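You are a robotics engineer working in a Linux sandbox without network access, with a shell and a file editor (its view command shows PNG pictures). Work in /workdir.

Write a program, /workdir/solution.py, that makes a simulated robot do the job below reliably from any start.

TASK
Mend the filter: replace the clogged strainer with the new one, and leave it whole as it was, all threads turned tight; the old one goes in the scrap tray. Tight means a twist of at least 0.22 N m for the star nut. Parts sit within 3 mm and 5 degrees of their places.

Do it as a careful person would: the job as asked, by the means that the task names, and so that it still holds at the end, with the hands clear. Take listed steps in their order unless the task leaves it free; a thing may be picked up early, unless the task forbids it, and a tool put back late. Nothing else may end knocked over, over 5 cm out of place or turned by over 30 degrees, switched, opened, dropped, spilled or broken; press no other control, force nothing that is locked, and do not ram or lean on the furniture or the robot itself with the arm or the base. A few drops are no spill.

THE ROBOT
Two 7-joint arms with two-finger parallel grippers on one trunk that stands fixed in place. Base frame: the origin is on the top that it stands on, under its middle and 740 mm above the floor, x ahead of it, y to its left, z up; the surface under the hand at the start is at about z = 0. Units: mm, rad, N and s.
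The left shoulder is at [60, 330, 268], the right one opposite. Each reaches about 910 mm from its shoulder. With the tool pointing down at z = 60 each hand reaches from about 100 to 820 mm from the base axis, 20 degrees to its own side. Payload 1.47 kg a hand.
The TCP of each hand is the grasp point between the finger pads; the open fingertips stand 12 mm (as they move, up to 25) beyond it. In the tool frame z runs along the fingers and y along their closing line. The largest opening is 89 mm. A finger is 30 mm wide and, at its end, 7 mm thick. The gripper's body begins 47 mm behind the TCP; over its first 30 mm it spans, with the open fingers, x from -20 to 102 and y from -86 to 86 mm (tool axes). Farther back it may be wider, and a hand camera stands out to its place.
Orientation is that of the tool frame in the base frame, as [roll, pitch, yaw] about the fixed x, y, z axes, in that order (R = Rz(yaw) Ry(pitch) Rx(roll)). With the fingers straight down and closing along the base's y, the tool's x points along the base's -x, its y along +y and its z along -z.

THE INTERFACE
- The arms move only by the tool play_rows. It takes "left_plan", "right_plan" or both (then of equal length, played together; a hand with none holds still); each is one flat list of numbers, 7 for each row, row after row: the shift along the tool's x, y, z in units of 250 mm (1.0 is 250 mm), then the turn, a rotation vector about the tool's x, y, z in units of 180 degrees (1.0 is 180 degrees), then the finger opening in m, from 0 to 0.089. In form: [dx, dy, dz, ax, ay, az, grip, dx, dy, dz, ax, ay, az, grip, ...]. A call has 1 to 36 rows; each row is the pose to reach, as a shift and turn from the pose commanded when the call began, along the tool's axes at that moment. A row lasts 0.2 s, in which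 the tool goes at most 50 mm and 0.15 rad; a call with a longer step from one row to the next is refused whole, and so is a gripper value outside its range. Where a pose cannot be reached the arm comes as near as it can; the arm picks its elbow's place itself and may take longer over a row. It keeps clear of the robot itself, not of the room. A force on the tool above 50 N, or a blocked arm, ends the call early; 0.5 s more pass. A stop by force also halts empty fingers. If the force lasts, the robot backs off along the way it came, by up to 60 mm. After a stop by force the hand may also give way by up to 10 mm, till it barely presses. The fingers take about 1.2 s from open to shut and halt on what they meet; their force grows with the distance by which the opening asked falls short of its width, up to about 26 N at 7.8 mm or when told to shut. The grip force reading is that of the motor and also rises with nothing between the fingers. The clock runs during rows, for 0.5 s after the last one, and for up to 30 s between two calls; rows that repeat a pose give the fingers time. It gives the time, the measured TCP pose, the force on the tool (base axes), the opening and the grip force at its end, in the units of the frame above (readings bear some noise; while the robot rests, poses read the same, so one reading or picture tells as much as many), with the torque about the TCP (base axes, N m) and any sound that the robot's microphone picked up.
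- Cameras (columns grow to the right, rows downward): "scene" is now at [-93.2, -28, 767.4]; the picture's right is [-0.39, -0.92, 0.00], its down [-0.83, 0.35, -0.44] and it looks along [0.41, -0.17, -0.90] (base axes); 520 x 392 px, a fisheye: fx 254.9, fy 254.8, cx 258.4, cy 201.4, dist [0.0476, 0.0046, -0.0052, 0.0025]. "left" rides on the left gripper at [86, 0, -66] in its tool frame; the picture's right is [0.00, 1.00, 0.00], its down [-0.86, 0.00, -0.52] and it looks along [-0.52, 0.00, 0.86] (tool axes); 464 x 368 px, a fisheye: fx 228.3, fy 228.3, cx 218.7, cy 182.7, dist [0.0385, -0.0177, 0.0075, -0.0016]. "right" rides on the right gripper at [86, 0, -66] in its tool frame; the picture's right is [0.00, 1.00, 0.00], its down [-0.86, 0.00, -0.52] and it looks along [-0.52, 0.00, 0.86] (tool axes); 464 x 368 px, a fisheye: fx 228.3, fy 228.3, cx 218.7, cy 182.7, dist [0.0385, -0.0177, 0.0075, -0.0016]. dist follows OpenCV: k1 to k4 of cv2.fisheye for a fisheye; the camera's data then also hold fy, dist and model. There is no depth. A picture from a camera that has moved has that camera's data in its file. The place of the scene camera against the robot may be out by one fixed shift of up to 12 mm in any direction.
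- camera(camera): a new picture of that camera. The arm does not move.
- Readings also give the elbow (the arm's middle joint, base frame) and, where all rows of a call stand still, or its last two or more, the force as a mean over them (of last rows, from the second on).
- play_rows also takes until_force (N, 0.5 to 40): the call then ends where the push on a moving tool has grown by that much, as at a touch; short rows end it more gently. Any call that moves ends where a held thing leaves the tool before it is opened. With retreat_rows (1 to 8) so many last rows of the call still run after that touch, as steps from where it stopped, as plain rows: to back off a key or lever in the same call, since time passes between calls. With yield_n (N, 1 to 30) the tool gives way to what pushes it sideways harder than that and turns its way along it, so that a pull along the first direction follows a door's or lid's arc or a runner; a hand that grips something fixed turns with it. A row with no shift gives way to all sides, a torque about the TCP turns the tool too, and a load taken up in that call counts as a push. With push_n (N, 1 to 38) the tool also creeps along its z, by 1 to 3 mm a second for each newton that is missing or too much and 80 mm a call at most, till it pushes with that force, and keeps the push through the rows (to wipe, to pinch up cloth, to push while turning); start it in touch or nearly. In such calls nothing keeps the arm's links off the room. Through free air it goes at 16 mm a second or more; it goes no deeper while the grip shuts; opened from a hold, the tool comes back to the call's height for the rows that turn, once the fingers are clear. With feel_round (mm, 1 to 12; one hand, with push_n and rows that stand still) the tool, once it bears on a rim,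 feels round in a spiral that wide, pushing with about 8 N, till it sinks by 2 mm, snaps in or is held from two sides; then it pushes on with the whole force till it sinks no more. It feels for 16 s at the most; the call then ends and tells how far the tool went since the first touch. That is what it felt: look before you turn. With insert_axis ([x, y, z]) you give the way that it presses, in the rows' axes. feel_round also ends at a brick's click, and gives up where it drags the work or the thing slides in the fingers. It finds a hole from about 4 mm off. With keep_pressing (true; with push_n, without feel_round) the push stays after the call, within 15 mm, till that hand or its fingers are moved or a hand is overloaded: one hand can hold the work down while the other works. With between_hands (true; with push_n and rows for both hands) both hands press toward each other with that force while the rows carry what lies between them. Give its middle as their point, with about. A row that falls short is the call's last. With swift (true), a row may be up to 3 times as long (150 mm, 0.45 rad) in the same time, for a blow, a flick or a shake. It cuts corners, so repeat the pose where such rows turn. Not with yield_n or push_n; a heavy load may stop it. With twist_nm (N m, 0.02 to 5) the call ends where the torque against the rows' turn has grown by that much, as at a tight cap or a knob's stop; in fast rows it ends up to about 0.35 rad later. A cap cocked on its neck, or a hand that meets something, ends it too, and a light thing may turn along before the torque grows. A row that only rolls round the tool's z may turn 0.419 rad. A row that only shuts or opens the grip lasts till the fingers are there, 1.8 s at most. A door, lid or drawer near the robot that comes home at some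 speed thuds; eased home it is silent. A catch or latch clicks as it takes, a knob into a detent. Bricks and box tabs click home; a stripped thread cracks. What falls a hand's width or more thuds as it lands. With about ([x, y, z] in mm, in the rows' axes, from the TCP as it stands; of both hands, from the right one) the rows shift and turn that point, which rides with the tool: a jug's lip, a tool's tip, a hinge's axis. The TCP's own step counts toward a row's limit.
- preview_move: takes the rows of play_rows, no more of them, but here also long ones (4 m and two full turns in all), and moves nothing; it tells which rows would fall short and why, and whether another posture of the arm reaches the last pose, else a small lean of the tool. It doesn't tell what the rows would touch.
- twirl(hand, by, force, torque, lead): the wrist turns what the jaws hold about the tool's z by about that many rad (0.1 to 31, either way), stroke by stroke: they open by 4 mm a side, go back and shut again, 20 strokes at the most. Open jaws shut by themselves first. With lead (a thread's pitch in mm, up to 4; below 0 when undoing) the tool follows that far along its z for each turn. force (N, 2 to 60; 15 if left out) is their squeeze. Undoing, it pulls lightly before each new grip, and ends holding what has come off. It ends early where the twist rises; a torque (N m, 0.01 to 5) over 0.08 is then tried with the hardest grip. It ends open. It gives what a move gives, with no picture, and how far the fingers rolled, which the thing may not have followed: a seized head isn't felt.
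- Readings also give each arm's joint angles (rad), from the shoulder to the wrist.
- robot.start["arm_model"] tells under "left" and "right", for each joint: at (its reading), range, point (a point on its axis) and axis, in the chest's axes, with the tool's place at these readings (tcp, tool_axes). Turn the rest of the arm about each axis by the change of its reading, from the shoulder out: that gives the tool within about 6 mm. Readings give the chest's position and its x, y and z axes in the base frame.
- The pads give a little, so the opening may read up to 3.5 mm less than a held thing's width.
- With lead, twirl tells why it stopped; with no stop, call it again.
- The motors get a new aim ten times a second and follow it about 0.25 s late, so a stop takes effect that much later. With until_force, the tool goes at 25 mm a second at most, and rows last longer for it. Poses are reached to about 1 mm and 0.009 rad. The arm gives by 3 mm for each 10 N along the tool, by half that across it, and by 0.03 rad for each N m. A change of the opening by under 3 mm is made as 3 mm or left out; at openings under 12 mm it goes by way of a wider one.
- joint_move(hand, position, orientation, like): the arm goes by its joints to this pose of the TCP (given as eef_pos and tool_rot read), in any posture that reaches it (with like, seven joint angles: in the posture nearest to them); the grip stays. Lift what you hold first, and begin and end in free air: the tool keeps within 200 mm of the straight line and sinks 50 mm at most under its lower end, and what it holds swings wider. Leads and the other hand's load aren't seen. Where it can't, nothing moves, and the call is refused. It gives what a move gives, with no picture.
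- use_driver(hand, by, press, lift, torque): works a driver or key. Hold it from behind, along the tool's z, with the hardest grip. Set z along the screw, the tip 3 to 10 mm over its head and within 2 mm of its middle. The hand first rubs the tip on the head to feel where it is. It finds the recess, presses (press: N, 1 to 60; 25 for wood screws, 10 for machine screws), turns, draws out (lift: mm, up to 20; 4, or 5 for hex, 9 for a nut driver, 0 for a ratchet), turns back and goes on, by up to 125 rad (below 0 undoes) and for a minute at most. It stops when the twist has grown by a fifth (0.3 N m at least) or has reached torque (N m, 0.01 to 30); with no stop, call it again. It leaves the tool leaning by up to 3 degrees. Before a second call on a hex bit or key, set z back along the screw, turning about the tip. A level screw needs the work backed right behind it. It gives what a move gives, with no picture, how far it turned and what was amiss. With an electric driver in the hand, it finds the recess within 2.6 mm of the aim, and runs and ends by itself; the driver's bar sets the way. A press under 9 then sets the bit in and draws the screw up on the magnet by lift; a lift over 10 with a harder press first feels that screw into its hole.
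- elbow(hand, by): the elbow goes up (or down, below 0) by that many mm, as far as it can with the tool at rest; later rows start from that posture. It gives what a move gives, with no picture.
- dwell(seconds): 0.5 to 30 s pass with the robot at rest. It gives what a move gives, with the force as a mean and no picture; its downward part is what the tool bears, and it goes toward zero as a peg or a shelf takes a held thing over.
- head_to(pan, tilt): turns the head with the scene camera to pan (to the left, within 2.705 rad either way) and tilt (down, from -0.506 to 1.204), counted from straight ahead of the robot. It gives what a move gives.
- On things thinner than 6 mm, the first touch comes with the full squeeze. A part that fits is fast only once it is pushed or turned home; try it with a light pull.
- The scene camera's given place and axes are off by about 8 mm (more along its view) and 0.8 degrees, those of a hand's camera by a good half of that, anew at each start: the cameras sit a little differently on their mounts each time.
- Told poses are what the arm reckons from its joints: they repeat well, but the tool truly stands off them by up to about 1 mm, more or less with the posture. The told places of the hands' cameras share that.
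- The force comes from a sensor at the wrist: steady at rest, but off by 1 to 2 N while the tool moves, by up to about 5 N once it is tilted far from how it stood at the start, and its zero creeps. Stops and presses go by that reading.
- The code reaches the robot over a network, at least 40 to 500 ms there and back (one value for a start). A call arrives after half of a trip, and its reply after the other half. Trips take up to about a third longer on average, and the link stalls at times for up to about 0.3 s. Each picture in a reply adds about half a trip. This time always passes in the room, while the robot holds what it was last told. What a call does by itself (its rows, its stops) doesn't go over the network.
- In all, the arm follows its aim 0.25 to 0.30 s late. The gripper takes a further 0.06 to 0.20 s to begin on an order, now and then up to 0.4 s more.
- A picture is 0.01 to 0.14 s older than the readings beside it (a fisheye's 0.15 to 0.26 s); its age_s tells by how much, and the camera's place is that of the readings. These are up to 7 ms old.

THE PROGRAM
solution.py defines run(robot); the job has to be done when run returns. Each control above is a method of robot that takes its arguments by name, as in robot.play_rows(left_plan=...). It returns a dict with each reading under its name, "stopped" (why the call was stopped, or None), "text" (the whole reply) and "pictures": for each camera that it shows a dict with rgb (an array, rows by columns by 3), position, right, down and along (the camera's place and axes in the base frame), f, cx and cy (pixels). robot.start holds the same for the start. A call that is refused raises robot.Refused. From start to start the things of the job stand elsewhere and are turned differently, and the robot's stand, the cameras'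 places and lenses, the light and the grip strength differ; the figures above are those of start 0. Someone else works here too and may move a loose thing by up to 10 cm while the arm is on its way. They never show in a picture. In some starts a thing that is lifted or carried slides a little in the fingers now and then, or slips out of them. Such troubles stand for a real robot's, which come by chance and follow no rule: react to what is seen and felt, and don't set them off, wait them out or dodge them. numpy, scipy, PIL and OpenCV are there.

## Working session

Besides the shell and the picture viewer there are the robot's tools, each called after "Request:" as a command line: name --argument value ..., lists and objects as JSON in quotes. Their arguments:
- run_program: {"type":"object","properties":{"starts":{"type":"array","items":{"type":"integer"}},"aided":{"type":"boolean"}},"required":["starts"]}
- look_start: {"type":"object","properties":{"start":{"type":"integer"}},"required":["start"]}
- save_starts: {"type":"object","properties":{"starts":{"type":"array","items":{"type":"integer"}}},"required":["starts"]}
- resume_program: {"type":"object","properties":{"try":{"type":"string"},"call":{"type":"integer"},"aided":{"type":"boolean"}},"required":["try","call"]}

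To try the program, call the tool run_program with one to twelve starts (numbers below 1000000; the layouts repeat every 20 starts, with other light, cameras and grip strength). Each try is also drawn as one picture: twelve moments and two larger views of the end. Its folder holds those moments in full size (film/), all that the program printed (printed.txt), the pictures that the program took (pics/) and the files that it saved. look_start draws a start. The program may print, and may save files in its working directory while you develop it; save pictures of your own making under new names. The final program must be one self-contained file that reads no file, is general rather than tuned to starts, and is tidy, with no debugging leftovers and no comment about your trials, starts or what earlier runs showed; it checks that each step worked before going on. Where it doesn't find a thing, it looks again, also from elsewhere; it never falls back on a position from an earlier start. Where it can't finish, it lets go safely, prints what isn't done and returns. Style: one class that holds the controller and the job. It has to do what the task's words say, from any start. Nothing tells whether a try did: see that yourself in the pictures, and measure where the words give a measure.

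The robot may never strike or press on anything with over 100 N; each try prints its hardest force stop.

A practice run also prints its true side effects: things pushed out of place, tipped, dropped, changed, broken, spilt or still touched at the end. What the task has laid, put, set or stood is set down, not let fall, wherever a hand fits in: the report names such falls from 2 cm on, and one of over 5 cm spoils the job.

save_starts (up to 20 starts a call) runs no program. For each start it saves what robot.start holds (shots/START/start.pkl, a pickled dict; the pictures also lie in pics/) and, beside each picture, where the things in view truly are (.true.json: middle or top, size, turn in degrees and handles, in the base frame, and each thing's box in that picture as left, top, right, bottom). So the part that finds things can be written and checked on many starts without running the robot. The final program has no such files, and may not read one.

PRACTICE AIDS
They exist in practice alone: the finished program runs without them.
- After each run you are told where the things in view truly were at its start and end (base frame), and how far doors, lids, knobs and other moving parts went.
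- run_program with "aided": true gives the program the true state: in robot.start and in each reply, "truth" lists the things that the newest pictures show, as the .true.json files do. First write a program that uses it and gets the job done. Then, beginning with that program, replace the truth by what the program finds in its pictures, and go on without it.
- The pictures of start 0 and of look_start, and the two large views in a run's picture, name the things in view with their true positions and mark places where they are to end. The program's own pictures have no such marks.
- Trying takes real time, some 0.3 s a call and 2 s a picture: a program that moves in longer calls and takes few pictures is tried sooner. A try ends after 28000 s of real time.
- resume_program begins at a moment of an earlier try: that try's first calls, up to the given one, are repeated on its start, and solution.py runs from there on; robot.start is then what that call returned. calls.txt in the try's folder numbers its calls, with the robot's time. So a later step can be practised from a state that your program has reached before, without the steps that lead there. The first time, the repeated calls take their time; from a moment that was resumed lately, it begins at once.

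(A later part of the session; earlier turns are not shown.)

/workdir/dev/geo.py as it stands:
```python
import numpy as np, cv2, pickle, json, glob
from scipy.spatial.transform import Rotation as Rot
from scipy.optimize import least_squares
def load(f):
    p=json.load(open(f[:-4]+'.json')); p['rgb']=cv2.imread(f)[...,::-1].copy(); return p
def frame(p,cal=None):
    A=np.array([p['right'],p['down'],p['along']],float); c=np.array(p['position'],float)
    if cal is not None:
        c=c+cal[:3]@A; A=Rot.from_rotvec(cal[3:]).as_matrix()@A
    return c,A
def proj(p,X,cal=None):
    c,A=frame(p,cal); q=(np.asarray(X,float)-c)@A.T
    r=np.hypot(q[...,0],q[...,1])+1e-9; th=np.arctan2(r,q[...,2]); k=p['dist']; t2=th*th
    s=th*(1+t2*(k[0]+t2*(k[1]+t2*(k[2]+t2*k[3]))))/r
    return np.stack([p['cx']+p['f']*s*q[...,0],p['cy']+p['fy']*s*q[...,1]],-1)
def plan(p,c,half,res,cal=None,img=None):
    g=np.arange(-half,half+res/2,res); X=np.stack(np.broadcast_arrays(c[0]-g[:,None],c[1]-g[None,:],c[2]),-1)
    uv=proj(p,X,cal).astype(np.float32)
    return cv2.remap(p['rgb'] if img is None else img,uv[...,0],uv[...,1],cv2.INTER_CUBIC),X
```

```bash
cd /workdir && cat src/4_job.py; cat dev/build.sh dev/footer.py dev/x2.py dev/sub.py dev/ev.sh
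```

```text
    # ---------------------------------------------------------------- taking and placing

    def in_hand(self, part, pose, aim):
        """A part's pose in the tool's frame. The new strainer's top is whichever end points away from the camera."""
        pose = np.linalg.inv(self.tool(aim)) @ pose
        turned = part == 'new' and pose[0, 2] > 0.7
        return pose @ self.pose([0, 0, -PARTS[part].height], [np.pi, 0, 0]) if turned else pose

    @staticmethod
    def slant(pose):
        """The lean of the tool that makes a part held in this pose stand or lie square on the bench."""
        return (np.arctan2(-pose[0, 2], -pose[2, 2]) + np.pi / 4) % (np.pi / 2) - np.pi / 4

    def free_end(self, pose):
        """How far the top of a part held in this pose stands out from the pads."""
        return ((pose[:3, 3] - self.grid([-15, 15], [0], [-3, 24])) @ pose[:3, 2]).min()

    def can_offer(self, part, pose):
        """Whether the other hand can take a part that is held in this pose by its top."""
        return pose[2, 2] > -0.35 and pose[0, 2] < 0.35 and self.free_end(pose) > 21.5 - PARTS[part].brim

    def grasps(self, part, preferred):
        """Ways to take a part where it is now, as (cost, hand, aim). The pads always close square to its axis."""
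        pose, shape, options = self.places[part], PARTS[part], []
        axis, stance = pose[:3, 2], self.stance(pose)
        levels = {UPRIGHT: [shape.grasp - 12], INVERTED: [12 - shape.height - shape.brim],
                  LYING: [shape.brim - 42, 42 - shape.brim - shape.height, -8, 8 - shape.height]}[stance]
        for hand in SIDE:
            facing = self.facing(hand, pose[:3, 3])[3]
            yaws = (facing if abs(axis[2]) > 0.99 else np.arctan2(axis[1], axis[0])) + np.arange(-18, 19) * np.pi / 6
            for yaw in yaws[abs(yaws - facing) < 2 * np.pi]:
                across = axis[1] * np.cos(yaw) - axis[0] * np.sin(yaw)
                banks = [-np.arctan2(across * stance, abs(axis[2]))] if stance else [0, -0.3, 0.3] * int(abs(across) < 0.1)
                for bank, lean, level in self.grid(banks, (0, 0.27, -0.27, 0.55, -0.55), levels):
                    aim = np.array([*pose[:3, 3] + level * axis, yaw, lean, bank])
                    aim[:3] -= 12 * self.tool(aim)[:3, 2]
                    aim[2] = max(aim[2], 26.5 + 10 * abs(lean) + (shape.radius + 14) * abs(bank))
                    held = self.in_hand(part, pose, aim)
                    handy = part == 'old' or self.stance(held) == -UPRIGHT or self.can_offer(part, held)
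                    cost = 8 * abs(lean) + 12 * abs(self.slant(held)) + 10 * abs(bank) + 0.6 * abs(yaw - facing)
                    cost += 3 * (hand != preferred) + 12 * (not handy) + 0.03 * abs(level + shape.height / 2)
                    options += [(cost, hand, aim)] * int(abs(bank) < 0.31)
        return options

    def pick(self, part, preferred):
        """Close in on a part, looking on the way, and lift it. Does nothing more if the part has been moved."""
        shape, first = PARTS[part], self.places[part]
        opening = 2 * shape.radius + 18
        hand, aim = self.choose(self.grasps(part, preferred), self.hull(preferred, opening), part, 80)
        if hand is None:
            raise InterruptedError(f'no hand can get at the {shape.name}')
        offset = aim[:3] - self.middle(part, first)
        self.travel(hand, aim + 80 * UP, opening)
        for height in (80, 32 - shape.grasp, 0):
            if height < 80 and not self.move(hand, aim + height * UP, 4, until_force=5):
                raise InterruptedError(f'the fingers met something on the way down to the {shape.name}')
            if not self.watch(hand, part) or self.places[part][:3, 2] @ first[:3, 2] < 0.985:
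                self.rise(hand, 80 - height)
                return
            aim[:2] = (self.middle(part, self.places[part]) + offset)[:2]
        seated, place = self.where(part) == 'filter', self.middle(part, self.places[part])[:2]
        if seated and part in ('nut', 'dome'):
            self.seats[part, hand] = place
        self.move(hand, aim)
        self.set_grip(hand, 0)
        if abs(self.readings[hand + '_finger_gap'] - 2 * shape.radius) > 5:
            raise InterruptedError(f'the fingers did not close on the {shape.name}')
        self.take_hold(hand, part)
        if seated and part == 'nut':
            self.unscrew(hand)
        if np.linalg.norm(place - self.axis[hand]) < 30:
            self.draw_off(hand, part)
        else:
            self.rise(hand, 20, 10)

    def take_hold(self, hand, part):
        """Note how the part sits in the fingers while its pose is known, and what a free fit makes of that."""
        view, resting = self.look(hand), self.forget(part)
        found = self.refit(view, part, resting)
        if found.share > 0.45 and found.pose[:3, 2] @ resting[:3, 2] > 0.9:
            resting = found.pose
        pose = self.in_hand(part, resting, self.actual(hand))
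        seen = self.fit_held(view, hand, part, pose)
        bias = np.zeros(6) if seen is None else np.append((pose - seen)[:3, 3], np.cross(seen[:3, 2], pose[:3, 2]))
        self.held = Record(hand=hand, part=part, pose=pose, bias=bias)

    def hand_over(self):
        """Turn a part that was picked up lying or upside down: the other hand takes it by its top in mid-air."""
        giver, part = self.held.hand, self.held.part
        taker, shape = self.other(giver), PARTS[part]
        back = np.array([0, 90 * SIDE[giver], 0, 0, 0, 0])
        self.travel(giver, np.array([*MEETING, SIDE[giver] * 1.5 * np.pi, 0, 0]) + back)
        self.look_at_held()
        pose = self.held.pose
        if not self.can_offer(part, pose):
            return
        offer = np.array([*MEETING, self.aim[giver][3], np.arctan2(pose[0, 2], pose[2, 2]) + np.pi / 2, 0])
        offer[:3] -= self.tool(offer)[:3, :3] @ pose[:3, 3]
        brim = max(shape.brim, 25.5 - self.free_end(pose))
        take = np.array([*MEETING - [0, brim * SIDE[giver], 0], SIDE[taker] * np.pi / 2, -np.pi / 2, 0])
        self.move(giver, offer + back)
        self.follow(taker, take * [1, 1, 1, 1, 0, 1] - back, 2 * shape.radius + 26)
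        self.move(taker, take - back)
        self.move(giver, offer, 15)
        self.move(taker, take - back / 2, 15)
        self.move(taker, take, 3, until_force=5)
        self.set_grip(taker, 0)
        taken = abs(self.readings[taker + '_finger_gap'] - 2 * shape.radius) < 5
        if taken:
            pose = np.linalg.inv(self.tool(self.actual(taker))) @ self.tool(self.actual(giver)) @ pose
            self.held = Record(hand=taker, part=part, pose=pose, bias=np.zeros(6))
        self.set_grip(giver if taken else taker, 2 * shape.radius + 26)
        self.move(taker, take - back, 15)
        self.move(giver, offer + back)
        for hand in (giver, taker):
            self.move(hand, self.aim[hand] * [1, 1, 1, 1, 0, 1])
        if not taken:
            raise InterruptedError(f'the other hand missed the {shape.name}')

    def draw_off(self, hand, part):
        """Lift the held part clear of the rod."""
        if not self.rise(hand, ROD_TOP + 14 + PARTS[part].height / 2 - self.held_middle()[2], 5, until_force=10):
            raise InterruptedError(f'the {PARTS[part].name} caught on the rod')

    def carrying(self, middle, yaw):
        """The aim that holds the part square to the bench with its middle at this place."""
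        aim = np.array([*middle, yaw, self.slant(self.held.pose), 0])
        aim[:3] -= self.tool(aim)[:3, :3] @ self.middle(self.held.part, self.held.pose)
        return aim

    def held_pose(self):
        return self.tool(self.actual(self.held.hand)) @ self.held.pose

    def held_middle(self):
        return self.middle(self.held.part, self.held_pose())

    def placings(self, middle, best=0):
        """Ways to hold the part at a place, as (cost, hand, aim), with yaws in sixths of a half turn from facing it."""
        hand = self.held.hand
        yaw = self.facing(hand, middle)[3]
        return [(0.3 * abs(sixths - best), hand, self.carrying(middle, yaw + SIDE[hand] * sixths * np.pi / 6))
                for sixths in range(best - 2, 10)]

    def parking_spots(self, stance):
        """Roomy places on the bench for the held part, best first."""
        part = self.held.part
        free = cv2.distanceTransform((self.relief(0) == 0).astype(np.uint8), cv2.DIST_L2, 5) * CELL
        spots, room = self.grid(MAP_X[::4], MAP_Y[::4]), free[::4, ::4].ravel() - PARTS[part].radius
        cost = np.linalg.norm(spots - self.held_middle()[:2], axis=1)
        cost += 5 * np.maximum((65 if stance == UPRIGHT else 110) - room, 0)
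        for hand in SIDE:
            cost += 2 * np.maximum(330 - self.polar(hand, spots)[0], 0)
        if self.where('old') != 'tray':
            lane = np.linspace(self.axis[self.main], self.tray.middle, 20)
            cost += 2 * np.maximum(70 - np.linalg.norm(spots[:, None] - lane, axis=2).min(1), 0)
        usable = (room > 25) & (spots[:, 0] > 130) & (spots[:, 0] < 450) & (abs(spots[:, 1]) < 450)
        return [np.append(spot, self.level(part, stance)) for spot in spots[usable][np.argsort(cost[usable])][:12]]

    def put(self, goal):
        """Take the held part to its goal, or to a free place on the bench if this hold can't get it there."""
        hand, part, stance = self.held.hand, self.held.part, -self.stance(self.held.pose)
        if goal == 'filter' and stance == UPRIGHT and self.seat():
            return
        in_tray = np.append(self.tray.middle, TRAY_FLOOR + self.level(part, stance))
        hull = self.hull(hand, 2 * PARTS[part].radius + 16)
        for spot in [in_tray] * (goal == 'tray') + self.parking_spots(stance):
            _, aim = self.choose(self.placings(spot + [0, 0, 6]), hull, None, 30)
            if aim is not None:
                break
        else:
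            raise RuntimeError(f'there is no place to set the {PARTS[part].name} down')
        self.travel(hand, aim + (55 if spot is in_tray else 20) * UP)
        view = self.look_at_held()
        if spot is in_tray and (not self.find_tray(view) or self.tray_depth(*spot[:2]) < 50):
            return
        self.move(hand, self.carrying(spot + [0, 0, 20], aim[3]), 15)
        self.move(hand, self.carrying(spot + [0, 0, 6], aim[3]), 4, until_force=3)
        self.move(hand, self.carrying(spot - [0, 0, 6], aim[3]), 1.5, until_force=3)
        self.release(spot[2])

    def seat(self):
        """Lower the held part over the rod and let go once it is home. False if it won't go there in this hold."""
        hand, part = self.held.hand, self.held.part
        shape = PARTS[part]
        home = shape.seat - shape.height / 2 + (8 if part == 'nut' else 0)
        centre = self.seats.get((part, hand), self.axis[hand])
        above = np.append(centre, ROD_TOP + 8 + shape.height / 2)
        _, aim = self.choose(self.placings(above, 3 * (part == 'nut')), self.hull(hand), None, 10)
        if aim is None:
            return False
        self.travel(hand, aim + 6 * UP)
        for tries, offset in enumerate(np.vstack([np.zeros((2, 3)), self.ring(1.3, 0, 4), self.ring(2.4, 0, 8)])):
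            self.look_at_held()
            self.move(hand, self.carrying(above + offset, aim[3]), 10)
            self.aim[hand] += 0.3 * (self.actual(hand) - self.aim[hand])
            near, deep = (self.carrying(offset + [*centre, z], aim[3]) for z in (min(home + 30, above[2]), home - 3))
            if self.move(hand, near, 4, until_force=4):
                self.move(hand, deep, 1.5, until_force=4)
            if self.held_middle()[2] > home + 1.5:
                self.move(hand, deep, 1.5, until_force=5)
            self.look_at_held()
            if self.start_thread(hand, tries > 0) if part == 'nut' else self.held_middle()[2] < home + 3:
                self.release(home)
                return True
            self.draw_off(hand, part)
        return False

    def release(self, level):
        """Let go of the part, whose middle is at this level, draw back and look where it has ended."""
        hand, part = self.held.hand, self.held.part
        self.places[part] = self.pose([0, 0, level - self.held_middle()[2]]) @ self.held_pose()
        self.held = None
        self.set_grip(hand, 2 * PARTS[part].radius + 16)
        self.rise(hand, 45, 15)
        self.watch(hand, part)

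    def transfer(self, part, goal, preferred):
        """Get a part to its goal, however often it has to be found and taken anew."""
        shaken = False
        for _ in range(24):
            try:
                if shaken:
                    self.recover()
                    shaken = False
                if not self.held:
                    for name in reversed(PARTS):
                        if not (name in self.places or self.search(name, 0.6) or self.search(name, 0.5)):
                            raise RuntimeError(f'the {PARTS[name].name} is nowhere to be seen')
                    if self.where(part) == goal and not (goal == 'tray' and part in self.slipped):
                        return
                    self.slipped.discard(part)
                    self.pick(part, preferred)
                elif goal != 'tray' and self.can_offer(part, self.held.pose):
                    self.hand_over()
                else:
                    self.put(goal)
            except InterruptedError as trouble:
                print(f'Trying again: {trouble}.')
                shaken = True
        raise RuntimeError(f'the {PARTS[part].name} would not go to the {goal}')

    def recover(self):
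        """After a mishap, get empty hands clear, and trust no loose part to be where it was."""
        self.rest(2)
        for part in list(self.places):
            if not self.held and self.where(part) not in ('filter', 'tray'):
                self.forget(part)
        for hand in SIDE:
            if not (self.is_home(hand) or self.held and self.held.hand == hand):
                self.set_grip(hand, max(self.grip[hand], 70))
                self.rise(hand, 40)

    # ---------------------------------------------------------------- the thread

    def turn(self, hand, angle, count, lift=0.0, tug=0.0, **limits):
        """Roll the gripped nut by an angle, counter-clockwise from above, following its thread."""
        rows = np.linspace(0, angle, count + 1)[1:, None] * [0, 0, PITCH / (2 * np.pi), 1, 0, 0] + lift * UP
        return self.play(hand, self.aim[hand] + np.vstack([rows] + [rows[-1] + tug * UP] * 4 * (tug > 0)), **limits)

    def regrip(self, hand, yaw, height):
        """Let go of the nut, roll to a yaw and take it again, nearer to where the rod has been pulling the hand."""
        start, goal = self.aim[hand].copy(), self.aim[hand].copy()
        start[:3] = goal[:3] = *(start + 0.4 * (self.actual(hand) - start))[:2], height
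        goal[3] = yaw
        rows = np.linspace(start, goal, int(abs(yaw - start[3]) / 0.4) + 2)
        grips = [self.grip[hand]] + [50] * (len(rows) + 1) + [0] * 3
< truncated lines 267-280 >
...ck - self.force(hand)[2] < 3 and self.rise(hand, 6, 1, until_force=4):
                return
            height += PITCH * angle / (2 * np.pi)
            self.regrip(hand, low, height)
        self.held = None
        raise RuntimeError('the star nut does not come off')

    def start_thread(self, hand, feel):
        """Turn the held nut a little way on, if need be after feeling for the rod. True if it then bears a pull."""
        if feel:
            down = -self.tool(self.aim[hand])[2, :3]
            self.readings = self.robot.play_rows(**self.plan(hand, [self.aim[hand]] * 2, 0), push_n=6, feel_round=4,
                                                 insert_axis=down.tolist())
            self.aim[hand] = self.actual(hand)
            self.check_hold(hand)
        lift = self.carrying(self.held_middle(), self.aim[hand][3])
        yaws = self.aim[hand][3] - np.linspace(0.1, 0.8, 8)
        rows = [self.carrying(self.held_middle() - [0, 0, 1], yaw) + self.aim[hand] - lift for yaw in yaws]
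        self.play(hand, rows)
        return not self.rise(hand, 8, 1, until_force=5)

    def wring(self, hand):
        """Turn the snug nut on in small steps till it is well tight or the pads slip. Returns the mean torque."""
        torques = []
        while len(torques) < 45 and (len(torques) < 20 or np.mean(torques[-20:]) < TIGHT + 0.12):
            self.turn(hand, -0.03, 1)
            torques.append(self.readings[hand + '_torque'][2])
        return np.mean(torques[-20:])

    def tighten(self):
        """Run the nut down the rod and turn it tight."""
        hand, shape = self.main, PARTS['nut']
        low, high = self.stroke_yaws(hand)
        height, torques = self.places['nut'][2, 3] + shape.grasp, [0]
        aim = np.array([*self.axis[hand], height, low if hand == 'left' else high, 0, 0])
        self.travel(hand, aim + 36 * UP, 56)
        self.move(hand, aim, 4, until_force=5)
        for _ in range(16):
            self.regrip(hand, high, height)
            if not self.turn(hand, -STROKE, 11, lift=-0.5, twist_nm=0.15):
                self.regrip(hand, high, height)
                torques.append(self.wring(hand))
                if max(torques) > TIGHT + 0.04 or sum(torque > 0.1 for torque in torques) > 2:
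                    break
            height = max(height - PITCH * STROKE / (2 * np.pi), shape.seat + shape.grasp)
        self.set_grip(hand, 56)
        self.rise(hand, 45, 15)
        self.places['nut'][2, 3] = shape.seat
        self.watch(hand, 'nut')
        if self.where('nut') != 'filter' or max(torques) < TIGHT:
            raise RuntimeError(f'the star nut holds only {max(torques):.2f} N m')

    # ---------------------------------------------------------------- the job

    def survey(self):
        """Find the filter, the tray and the new strainer."""
        for hand in SIDE:
            self.unwind(hand)
        for pan, tilt in ((0.1, 1.1), (-0.3, 1.0), (0.4, 1.0)):
            self.readings = self.robot.head_to(pan=pan, tilt=tilt)
            scene = self.look('scene')
            if self.find_tray(scene) and self.find_filter(scene):
                break
            for hand in SIDE:
                self.withdraw(hand)
        else:
            raise RuntimeError('the filter and the tray were not both found')
        self.find_tray(scene)
        for part in ('nut', 'dome', 'old'):
            self.places[part] = self.pose([*self.axis[self.main], PARTS[part].seat])
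        poses = self.pose(self.grid(np.arange(40, 560, 3), np.arange(-500, 500, 3), [PARTS['new'].height]))
        score = self.colour_match(scene, PARTS['new'], poses)
        if score.max() > 0.4:
            self.last_seen['new'] = poses[score.argmax(), :2, 3]

    def scrap(self):
        self.transfer('old', 'tray', 'left' if self.tray.middle[1] > 0 else 'right')

    def clear_away(self):
        """Set down whatever is still held, and take the hands away."""
        try:
            if self.held:
                self.put('bench')
            for hand in SIDE:
                if not self.is_home(hand):
                    self.set_grip(hand, max(self.grip[hand], 60))
                    self.withdraw(hand)
        except (RuntimeError, InterruptedError, self.robot.Refused) as trouble:
            print(f'The hands are not clear: {trouble}.')

    def mend(self):
        steps = [('find the parts', self.survey),
                 ('take the star nut off', lambda: self.transfer('nut', 'bench', self.main)),
                 ('take the dome off', lambda: self.transfer('dome', 'bench', self.main)),
                 ('scrap the clogged strainer', self.scrap),
                 ('fit the new strainer', lambda: self.transfer('new', 'filter', self.main)),
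                 ('put the dome back', lambda: self.transfer('dome', 'filter', self.main)),
                 ('put the star nut back', lambda: self.transfer('nut', 'filter', self.main)),
                 ('tighten the star nut', self.tighten)]
        try:
            while steps:
                steps[0][1]()
                steps.pop(0)
            print('The filter is mended.')
        except (RuntimeError, InterruptedError, self.robot.Refused) as trouble:
            print(f"Gave up because {trouble}. Not done: {', '.join(name for name, _ in steps)}.")
        self.clear_away()


def run(robot):
    FilterMender(robot).mend()
#!/bin/bash
# dev/build.sh [final|N] [state.pkl]: join the sources into solution.py, with the development footer unless "final"
cd /workdir
cat src/[0-9]_*.py > solution.py
if [ "$1" != final ]; then python3 - "${1:-1}" "$2" >> solution.py <<'P'
import sys,zlib,base64
s=open('dev/footer.py').read().replace('VERBOSE = 1\n',f'VERBOSE = {sys.argv[1]}\n')
if sys.argv[2]: s=s.replace("STATE = ''","STATE = %r"%base64.b64encode(zlib.compress(open(sys.argv[2],'rb').read())).decode())
print(s,end='')
P
fi
python3 -m py_compile solution.py && wc -l solution.py


# ======== development only
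import traceback, time, pickle
TRUE = {'nut': 'star nut', 'dome': 'filter dome', 'new': 'strainer', 'old': 'clogged strainer'}
np.set_printoptions(precision=2, suppress=True, linewidth=200)


class Spy:
    def __init__(s, robot):
        s.r = robot; s.start = robot.start; s.Refused = robot.Refused; s.n = 0; s.low = 330; s.truth = robot.start.get('truth'); s.t = 0
    def __getattr__(s, name):
        def call(**kw):
            s.n += 1
            if s.n > CAP: raise KeyError('cap')
            r = getattr(s.r, name)(**kw)
            if r.get('truth'): s.truth = r['truth']
            s.t = r.get('t', s.t)
            for h in SIDE:
                e = r.get(h + '_elbow')
                if e is not None and e[2] < s.low: s.low = e[2] - 20; print(f'   #{s.n} LOW ELBOW', h, e, r[h + '_eef_pos'])
            if name == 'preview_move' and 'fall short' in r['text'] and VERBOSE > 1: print('      preview', r['text'][:130])
            extra = r['text'].split('head pan')[-1].split('\n')[1:] if name != 'preview_move' else []
            extra = [e for e in extra if e.strip() and not e.startswith(('truth', 'left_', 'right_', 'chest'))] if name != 'camera' else []
            extra = [e for e in extra if e != r.get('stopped')]
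            why = (r.get('stopped') or '')
            usual = 'as much as was asked' in why
            if extra or (why and (VERBOSE > 1 or not usual)):
                print(f'   #{s.n} t={s.t} stopped:', why[:50 if usual else 200], '|', ' / '.join(extra)[:200])
            return r
        return call


VERBOSE = 1
CAP = 1300
say = print
def print(*a, **k):
    with open('log.txt', 'a') as f: say(*a, file=f)
STATE = ''


def tilt_of(pose):
    return round(float(np.degrees(np.arccos(np.clip(pose[2, 2], -1, 1)))), 1)


class Dev(FilterMender):
    def true(s, part):
        for t in s.robot.truth or []:
            if t['name'] == TRUE.get(part, part): return '(%d %d %d t%d y%d)' % (*t['centre'], t['tilt'], t['yaw'])
    def log(s, *a):
        print(f'#{s.robot.n} t={s.robot.t:.0f}', *a)
    def mid(s, part, pose):
        return s.carry(pose, np.array([[0, 0, -PARTS[part].height / 2]]))[0]
    def look(s, camera):
        v = super().look(camera)
        s.shots.append(dict(n=s.robot.n, camera=camera, truth=s.robot.truth, mount=s.mount[camera].copy(), held=s.held and dict(vars(s.held)),
                            tool=None if camera == 'scene' else s.tool(s.actual(camera)), places=dict(s.places), axis=dict(s.axis), tray=s.tray and dict(vars(s.tray))))
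        return v
    def best_pose(s, view, part, *a, **k):
        f = super().best_pose(view, part, *a, **k); s.fits.append((round(float(f.share), 2), round(float(f.colour), 2))); return f
    def took(s):
        f, s.fits = s.fits, []; return f
    def calibrate(s, hand, top):
        v = super().calibrate(hand, top); s.log('calibrate', hand, 'from', top, len(v), 'mount', s.mount[hand] * [1, 1, 1, 1e3, 1e3, 1e3], 'axis', s.axis.get(hand), s.took()); return v
    def survey(s):
        if s.skip: return
        super().survey(); s.log('survey tray', s.tray.middle, 'new', s.last_seen.get('new'), s.true('new'), s.true('nut'))
        cv2.imwrite('relief.png', s.relief(0)[::-1, ::-1].clip(0, 255).astype(np.uint8))
    def watch(s, hand, part):
        near = s.places[part]; ok = super().watch(hand, part); fits = s.took(); p = s.places.get(part); s.shots[-1].update(part=part, found=p, near=near)
        s.log('  watch', part, hand[0], *([None] if p is None else (s.mid(part, p), tilt_of(p))), max(fits), 'true', s.true(part)); return ok
    def spot(s, views, part):
        f = super().spot(views, part); s.took(); s.shots[-1].update(part=part, spot=True, bare=np.packbits(s.bare))
        s.log('  spot', part, views[-1].camera[0], s.aim[views[-1].camera][:4].round(1), [(s.mid(part, x.pose).round().tolist(), round(tilt_of(x.pose)), round(float(x.share), 2)) for x in f[:2]], 'true', s.true(part)); return f
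    def borne_out(s, views, part, poses):
        f = super().borne_out(views, part, poses)
        if f: s.log('  FOUND', part, s.mid(part, f.pose).round(1), tilt_of(f.pose), round(float(f.share), 2), round(float(f.colour), 2), 'true', s.true(part))
        return f
    def start_thread(s, hand, feel):
        r = super().start_thread(hand, feel); s.log('  thread', feel, r, s.true('nut')); return r
    def choose(s, *a, **k):
        r = super().choose(*a, **k); s.log('  choose', *r, 'elbows', s.readings['left_elbow'], s.readings['right_elbow']); return r
    def show_held(s, tag):
        h = s.held; p = s.tool(s.actual(h.hand)) @ h.pose
        s.log('  ' + tag, h.part, h.pose[:3, 3], np.degrees(h.pose[:2, 2]), 'mid', s.mid(h.part, p), 'true', s.true(h.part), 'gap', s.readings[h.hand + '_finger_gap'], s.readings[h.hand + '_grasp_force'], 'F', s.force(h.hand), s.took())
    def take_hold(s, *a):
        super().take_hold(*a); s.show_held('hold'); s.log('    bias', s.held.bias * [1, 1, 1, 57, 57, 57])
    def look_at_held(s):
        v = super().look_at_held(); s.show_held('held'); return v
    def transfer(s, *a):
        s.stage += 1
        if s.stage < s.skip: return
        s.log('TRANSFER', *a); s.snap(); return super().transfer(*a)
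    def snap(s):
        pickle.dump({k: v for k, v in vars(s).items() if k not in ('robot', 'shots', 'fits', 'readings', 'skip', 'rng', 'dropped')}, open(f'state_{s.robot.n}.pkl', 'wb'))
    def tighten(s):
        s.stage += 1; s.log('TIGHTEN'); s.snap(); return super().tighten()
    def regrip(s, hand, *a):
        if VERBOSE > 1: s.log('    regrip', s.actual(hand), s.force(hand), s.readings[hand + '_torque'], s.true('nut'))
        return super().regrip(hand, *a)
    def unscrew(s, hand):
        super().unscrew(hand); s.log('  unscrewed', s.true('nut'))
    def turn(s, hand, *a, **k):
        r = super().turn(hand, *a, **k); s.turns.append([*s.readings[hand + '_torque'], s.actual(hand)[3], *[t['yaw'] for t in s.robot.truth or [] if t['name'] == 'star nut']]); return r
    def wring(s, hand):
        s.turns = []; a = s.true('nut'); t = super().wring(hand); s.log('  wring %.3f' % t, len(s.turns), a, s.true('nut'), s.readings[hand + '_grasp_force'])
        pickle.dump(s.turns, open(f'wring_{s.robot.n}.pkl', 'wb')); return t
    def hand_over(s):
        s.log('  HAND OVER'); super().hand_over(); s.show_held('handed')
    def search(s, part, p):
        if any(t['centre'][2] < -100 for t in s.robot.truth or [] if t['name'] in TRUE.values()): raise KeyError('on the floor')
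        s.log('  search', part, p); r = super().search(part, p); s.searches = getattr(s, 'searches', 0) + 1
        if s.searches > 40: raise KeyError('searches')
        return r
    def recover(s, *a):
        s.log('RECOVER', {p: s.true(p) for p in PARTS}); r = super().recover(*a); s.log('   then', {p: s.true(p) for p in PARTS}); return r


def run(robot):
    job = Dev(Spy(robot)); job.fits = []; job.shots = []; job.turns = []; job.stage = job.skip = 0
    if STATE:
        vars(job).update(pickle.loads(__import__('zlib').decompress(__import__('base64').b64decode(STATE)))); job.skip, job.stage = job.stage, 0
    try:
        job.trial() if hasattr(job, 'trial') else job.mend()
    except Exception:
        print(traceback.format_exc()); say(traceback.format_exc()[-200:])
    job.log('END', {p: job.true(p) for p in PARTS})
    pickle.dump(job.shots, open('shots.pkl', 'wb'))


import random
def play(s, hand, aims, grips=None, **limits):
    aims = np.array(aims)
    if not hasattr(s, 'rng'): s.rng = random.Random(int(s.robot.start['left_eef_pos'][2] * 10) + SEED); s.dropped = set()
    if s.held and s.held.hand == hand and not limits and len(aims) > 2 and s.stage not in s.dropped and abs(aims[-1] - s.aim[hand])[:2].max() > 40 and aims[-1, 2] < 280 and s.stage in STAGES:
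        s.dropped.add(s.stage)
        way = np.linalg.norm(aims[:, :2] - s.aim[hand][:2], axis=1)
        k = min(int(np.searchsorted(way, s.rng.uniform(0, min(way[-1] - 30, 170)))), len(aims) - 2)
        g = np.full(len(aims), float(s.grip[hand])); g[k:] = WIDE; part = s.held.part; s.held = None
        FilterMender.play(s, hand, aims[:k + 3], g[:k + 3]); s.last_seen[part] = s.actual(hand)[:2]; s.slipped.add(part)
        s.log('  INJECTED DROP', part, aims[k]); raise InterruptedError('drop')
    return FilterMender.play(s, hand, aims, grips, **limits)
Dev.play = play
SEED = 0
STAGES = (1, 2, 3, 4, 5, 6)
def sub(f,a,b,n=1):
    f='/workdir/'+f; s=open(f).read(); assert a in s,(f,a); open(f,'w').write(s.replace(a,b) if n==0 else s.replace(a,b,n))
def swap(f,a,b,new):
    f='/workdir/'+f; s=open(f).read(); i=s.index(a); j=s.index(b,i); open(f,'w').write(s[:i]+new+s[j:])
#!/bin/bash
# dev/ev.sh run [from] [count]: events only
grep -v "  spot\|  bias\|  watch.*) true\|  held\|then {\|  search\|heard: thud$" /workdir/runs/$1/log.txt | sed 's/  */ /g; s/\[ /[/g; s/ \]/]/g; s/RECOVER.*/RECOVER/; s/ elbows.*//; s/ gap.*//' | cut -c1-${W:-130} | tail -n +${2:-4} | head -${3:-60}
```

```bash
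cd /workdir && sed -n 260,290p src/4_job.py; cat dev/data.py; cat dev/t21.py; ls runs | tail -30; nproc
```

```text
    def regrip(self, hand, yaw, height):
        """Let go of the nut, roll to a yaw and take it again, nearer to where the rod has been pulling the hand."""
        start, goal = self.aim[hand].copy(), self.aim[hand].copy()
        start[:3] = goal[:3] = *(start + 0.4 * (self.actual(hand) - start))[:2], height
        goal[3] = yaw
        rows = np.linspace(start, goal, int(abs(yaw - start[3]) / 0.4) + 2)
        grips = [self.grip[hand]] + [50] * (len(rows) + 1) + [0] * 3
        self.play(hand, [start, *rows] + [goal] * 4, grips)

    def stroke_yaws(self, hand):
        yaw = self.facing(hand, (*self.axis[hand], 0))[3]
        return sorted((yaw, yaw + SIDE[hand] * STROKE))

    def unscrew(self, hand):
        """Undo the gripped nut stroke by stroke, pulling lightly, till it comes away in the fingers."""
        low, high = self.stroke_yaws(hand)
        height, slack = self.aim[hand][2], self.force(hand)[2]
        for _ in range(16):
            angle = high - self.aim[hand][3]
            self.turn(hand, angle, int(angle / 0.4) + 1, lift=1.0, tug=1.5)
            if slack - self.force(hand)[2] < 3 and self.rise(hand, 6, 1, until_force=4):
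                return
            height += PITCH * angle / (2 * np.pi)
            self.regrip(hand, low, height)
        self.held = None
        raise RuntimeError('the star nut does not come off')

    def start_thread(self, hand, feel):
        """Turn the held nut a little way on, if need be after feeling for the rod. True if it then bears a pull."""
        if feel:
            down = -self.tool(self.aim[hand])[2, :3]
import sys,glob,pickle,json,numpy as np,cv2,importlib.util,types
sys.path.insert(0,'/workdir/dev')
from geo import load
ns={}
exec(''.join(open(f).read() for f in sorted(glob.glob('/workdir/src/[0-9]_*.py'))),ns)
S=types.SimpleNamespace(**ns); M=S.FilterMender; PARTS=S.PARTS
np.set_printoptions(precision=2,suppress=True,linewidth=200)
TRUE={'nut':'star nut','dome':'filter dome','new':'strainer','old':'clogged strainer'}
m=M.__new__(M)
def shots(run):
    d=glob.glob(f'/workdir/runs/{run}')[0]
    sh=pickle.load(open(d+'/shots.pkl','rb')); fs=[f for f in sorted(glob.glob(d+'/pics/*.png'),key=lambda f:int(f.split('/')[-1].split('_')[0])) if not f.split('/')[-1].startswith('000')]
    fs=fs[len(fs)-len(sh):]
    last={s['camera']:s['mount'] for s in sh}
    for s,f in zip(sh,fs):
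        s['file']=f; s['mount']=last[s['camera']]; s['true']={p:t for p in TRUE for t in s['truth'] or [] if t['name']==TRUE[p]}
    return sh
def view(s):
    m.mount={s['camera']:s['mount']}; m.axis=s['axis']; m.main='left'; m.places=dict(s['places']); m.tray=s['tray'] and S.Record(**s['tray'])
    m.actual=lambda h:None; m.tool=lambda a:s['tool']
    if 'bare' in s: m.bare=np.unpackbits(s['bare'])[:len(S.MAP_X)*len(S.MAP_Y)*2].reshape(len(S.MAP_X),-1,2)>0
    return m.view(load(s['file']),s['camera'])
def fixtures(sh):
    view([s for s in sh if 'bare' in s][0]); m.note_fixtures()
def draw(v,part,pose,Sc=3,half=75,label=''):
    e=m.nearest_edges(v,part,pose,2.5); px,off,w=e.pixels,e.offsets,e.weights
    c=(px.min(0)+px.max(0))/2; x0,y0=np.clip(c-half,-190,400).astype(int)
    im=cv2.copyMakeBorder(np.ascontiguousarray(v.picture['rgb'][...,::-1]),200,300,200,300,0)[y0+200:y0+200+2*half,x0+200:x0+200+2*half]
    im=cv2.resize((255*(im/255.)**0.75).astype(np.uint8),None,fx=Sc,fy=Sc,interpolation=cv2.INTER_CUBIC)
    for p,o,ww in zip(px,off,w):
        q=((p-[x0,y0]+0.5)*Sc-0.5)*16
        cv2.circle(im,(int(q[0]),int(q[1])),16,(0,255,0) if abs(o)<1 and ww>0.5 else (0,0,255),-1,cv2.LINE_AA,4)
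    im=im[::-1,::-1].copy(); cv2.putText(im,label,(3,14),0,0.45,(0,255,255),1); return im
def sheet(ims,out='/workdir/my/z.png',cols=4):
    ims=list(ims)
    while len(ims)%cols: ims.append(ims[0]*0)
    cv2.imwrite(out,np.vstack([np.hstack(ims[r:r+cols]) for r in range(0,len(ims),cols)]))
def crop(v,c,half=75,size=300):
    c=np.clip(m.project(v,np.array(c,float)).astype(int),0,460)
    im=cv2.copyMakeBorder(np.ascontiguousarray(v.picture['rgb'][...,::-1]),200,300,200,300,0)[c[1]+200-half:c[1]+200+half,c[0]+200-half:c[0]+200+half]
    return cv2.resize(im,(size,size),interpolation=cv2.INTER_CUBIC)[::-1,::-1].copy()
def whole(v,size=300):
    return cv2.resize(np.ascontiguousarray(v.picture['rgb'][...,::-1]),(size,size),interpolation=cv2.INTER_AREA)[::-1,::-1].copy()
from data import *
cases=pickle.load(open('/workdir/my/cases.pkl','rb')); out=[]
for r,part,c,t in cases:
    if t['centre'][2]<0 or t['centre'][2]==164: continue
    first=[s for s in shots(f'028_start{r}') if s.get('case')==part][0]; view(first); m.note_fixtures()
    vs=[view(s) for s in c]; f=None
    for k in (5,4,3,2):
        f=m.borne_out(vs[:k],part,[x.pose for x in m.spot(vs[:k],part)] if t['centre'][2]<50 else m.perched(vs[1:],part))
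        if f: break
    if not f: print(r,part,'not found'); continue
    del m.tool,m.actual; m.places={p:q for p,q in m.places.items() if abs(q[2,3]-PARTS[p].seat)<1}; m.places[part]=f.pose; m.held=None
    o=[(c,h,a) for c,h,a in m.grasps(part,'left') if 0.2<S.SIDE[h]*(a[3]-m.polar(h,a)[1])<2*np.pi-0.4]
    cl=m.clearance(np.array([a for _,_,a in o]),m.hull('left',2*PARTS[part].radius+18),m.relief(0,part))
    print(r,part,np.round(t['centre'][:2]-m.axis['left']),t['tilt'],'options',(cl>0.5).sum(),'best %.0f'%cl.max(),flush=True)
    out.append((r,part,f.pose,dict(m.places),m.bare.copy(),m.fixtures.copy(),dict(m.axis),dict(vars(m.tray))))
pickle.dump(out,open('/workdir/my/found.pkl','wb'))
024_start11
024_start12
024_start3
024_start4
024_start5
024_start6
024_start7
024_start8
024_start9
025_start6
026_start6
027_start13
027_start14
028_start15
028_start16
028_start17
028_start18
028_start19
028_start20
028_start21
028_start22
028_start23
028_start24
029_start25
029_start26
029_start27
029_start28
030_start29
030_start30
030_start31
2
```

```bash
cd /workdir && cat dev/t16.py dev/t20.py; tail -5 runs/030_start29/log.txt | cut -c1-250; cat runs/030_start29/printed.txt | tail -20
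```

```text
from data import *
import time
cases=pickle.load(open('/workdir/my/cases.pkl','rb'))
for r,part,c,t in cases:
    if len(sys.argv)>1 and f'{r}{part}' not in sys.argv[1:]: continue
    first=[s for s in shots(f'028_start{r}') if s.get('case')==part][0]; view(first); m.note_fixtures()
    vs=[view(s) for s in c]; out=[]; t0=time.time()
    for k in range(1,len(vs)+1):
        poses=[x.pose for x in m.spot(vs[:k],part)]; f=m.borne_out(vs[:k],part,poses)
        if not f and k>3: f=m.borne_out(vs[:k],part,m.perched(vs[:k][-4:],part))
        err=lambda p:round(float(np.linalg.norm(m.middle(part,p)-t['centre'])))
        out.append(f"{[err(p) for p in poses[:2]]}"+(f"F{err(f.pose)}/t{np.degrees(np.arccos(f.pose[2,2])):.0f}/{f.share:.2f}/{f.colour:.2f}" if f else ''))
    print(r,part,np.round(t['centre'][:2]-c[0]['axis']['left']),t['centre'][2],t['tilt'],'|',' '.join(out),'%.0fs'%(time.time()-t0),flush=True)
from data import *
import time
# replay the searches of a run: every spot view, with the views before it in the same search
run,part=sys.argv[1:3]; lo,hi=map(int,sys.argv[3:5])
sh=shots(run); fixtures(sh); vs=[]
for s in sh:
    if not(s.get('spot') and s['part']==part and lo<=s['n']<=hi): continue
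    vs=vs[-4:]+[view(s)]; t0=time.time(); poses=[x.pose for x in m.spot(vs,part)]; f=m.borne_out(vs,part,poses); t=s['true'].get(part)
    d=lambda p:'%s t%.0f'%(m.middle(part,p).round(),np.degrees(np.arccos(p[2,2])))
    j=lambda p:'%.2f/%.2f'%(m.judged(vs[-1:],part,p).share,m.judged(vs[-1:],part,p).colour)
    print(s['n'],t and (t['centre'],t['tilt']),[d(p)+' '+j(p) for p in poses[:3]],f and 'FOUND %s %.2f/%.2f'%(d(f.pose),f.share,f.colour),'%.1fs'%(time.time()-t0),flush=True)
Gave up because the clogged strainer would not go to the tray. Not done: scrap the clogged strainer, fit the new strainer, put the dome back, put the star nut back, tighten the star nut.
#434 t=647   choose right [ 150.98 -129.21   38.59    0.     -0.01    0.  ] elbows [166.0, 607.9, 262.1] [-23.9, -547.9, 453.1]
#438 t=652   held old [ 6.91 -0.6  13.34] [57.29  0.06] mid [ 180.16 -129.82   45.82] true (178 -129 47 t91 y48) gap 37.5 28.1 F [-0.24 -0.16 -0.94] [(0.73, 0.73)]
#445 t=660   watch old r [ 177.76 -126.56   18.77] 89.7 (0.91, 0.61) true (178 -126 19 t90 y90)
#447 t=666 END {'nut': '(339 -108 9 t0 y-103)', 'dome': '(139 11 45 t0 y-72)', 'new': '(319 186 36 t0 y-100)', 'old': '(178 -126 19 t90 y90)'}
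```

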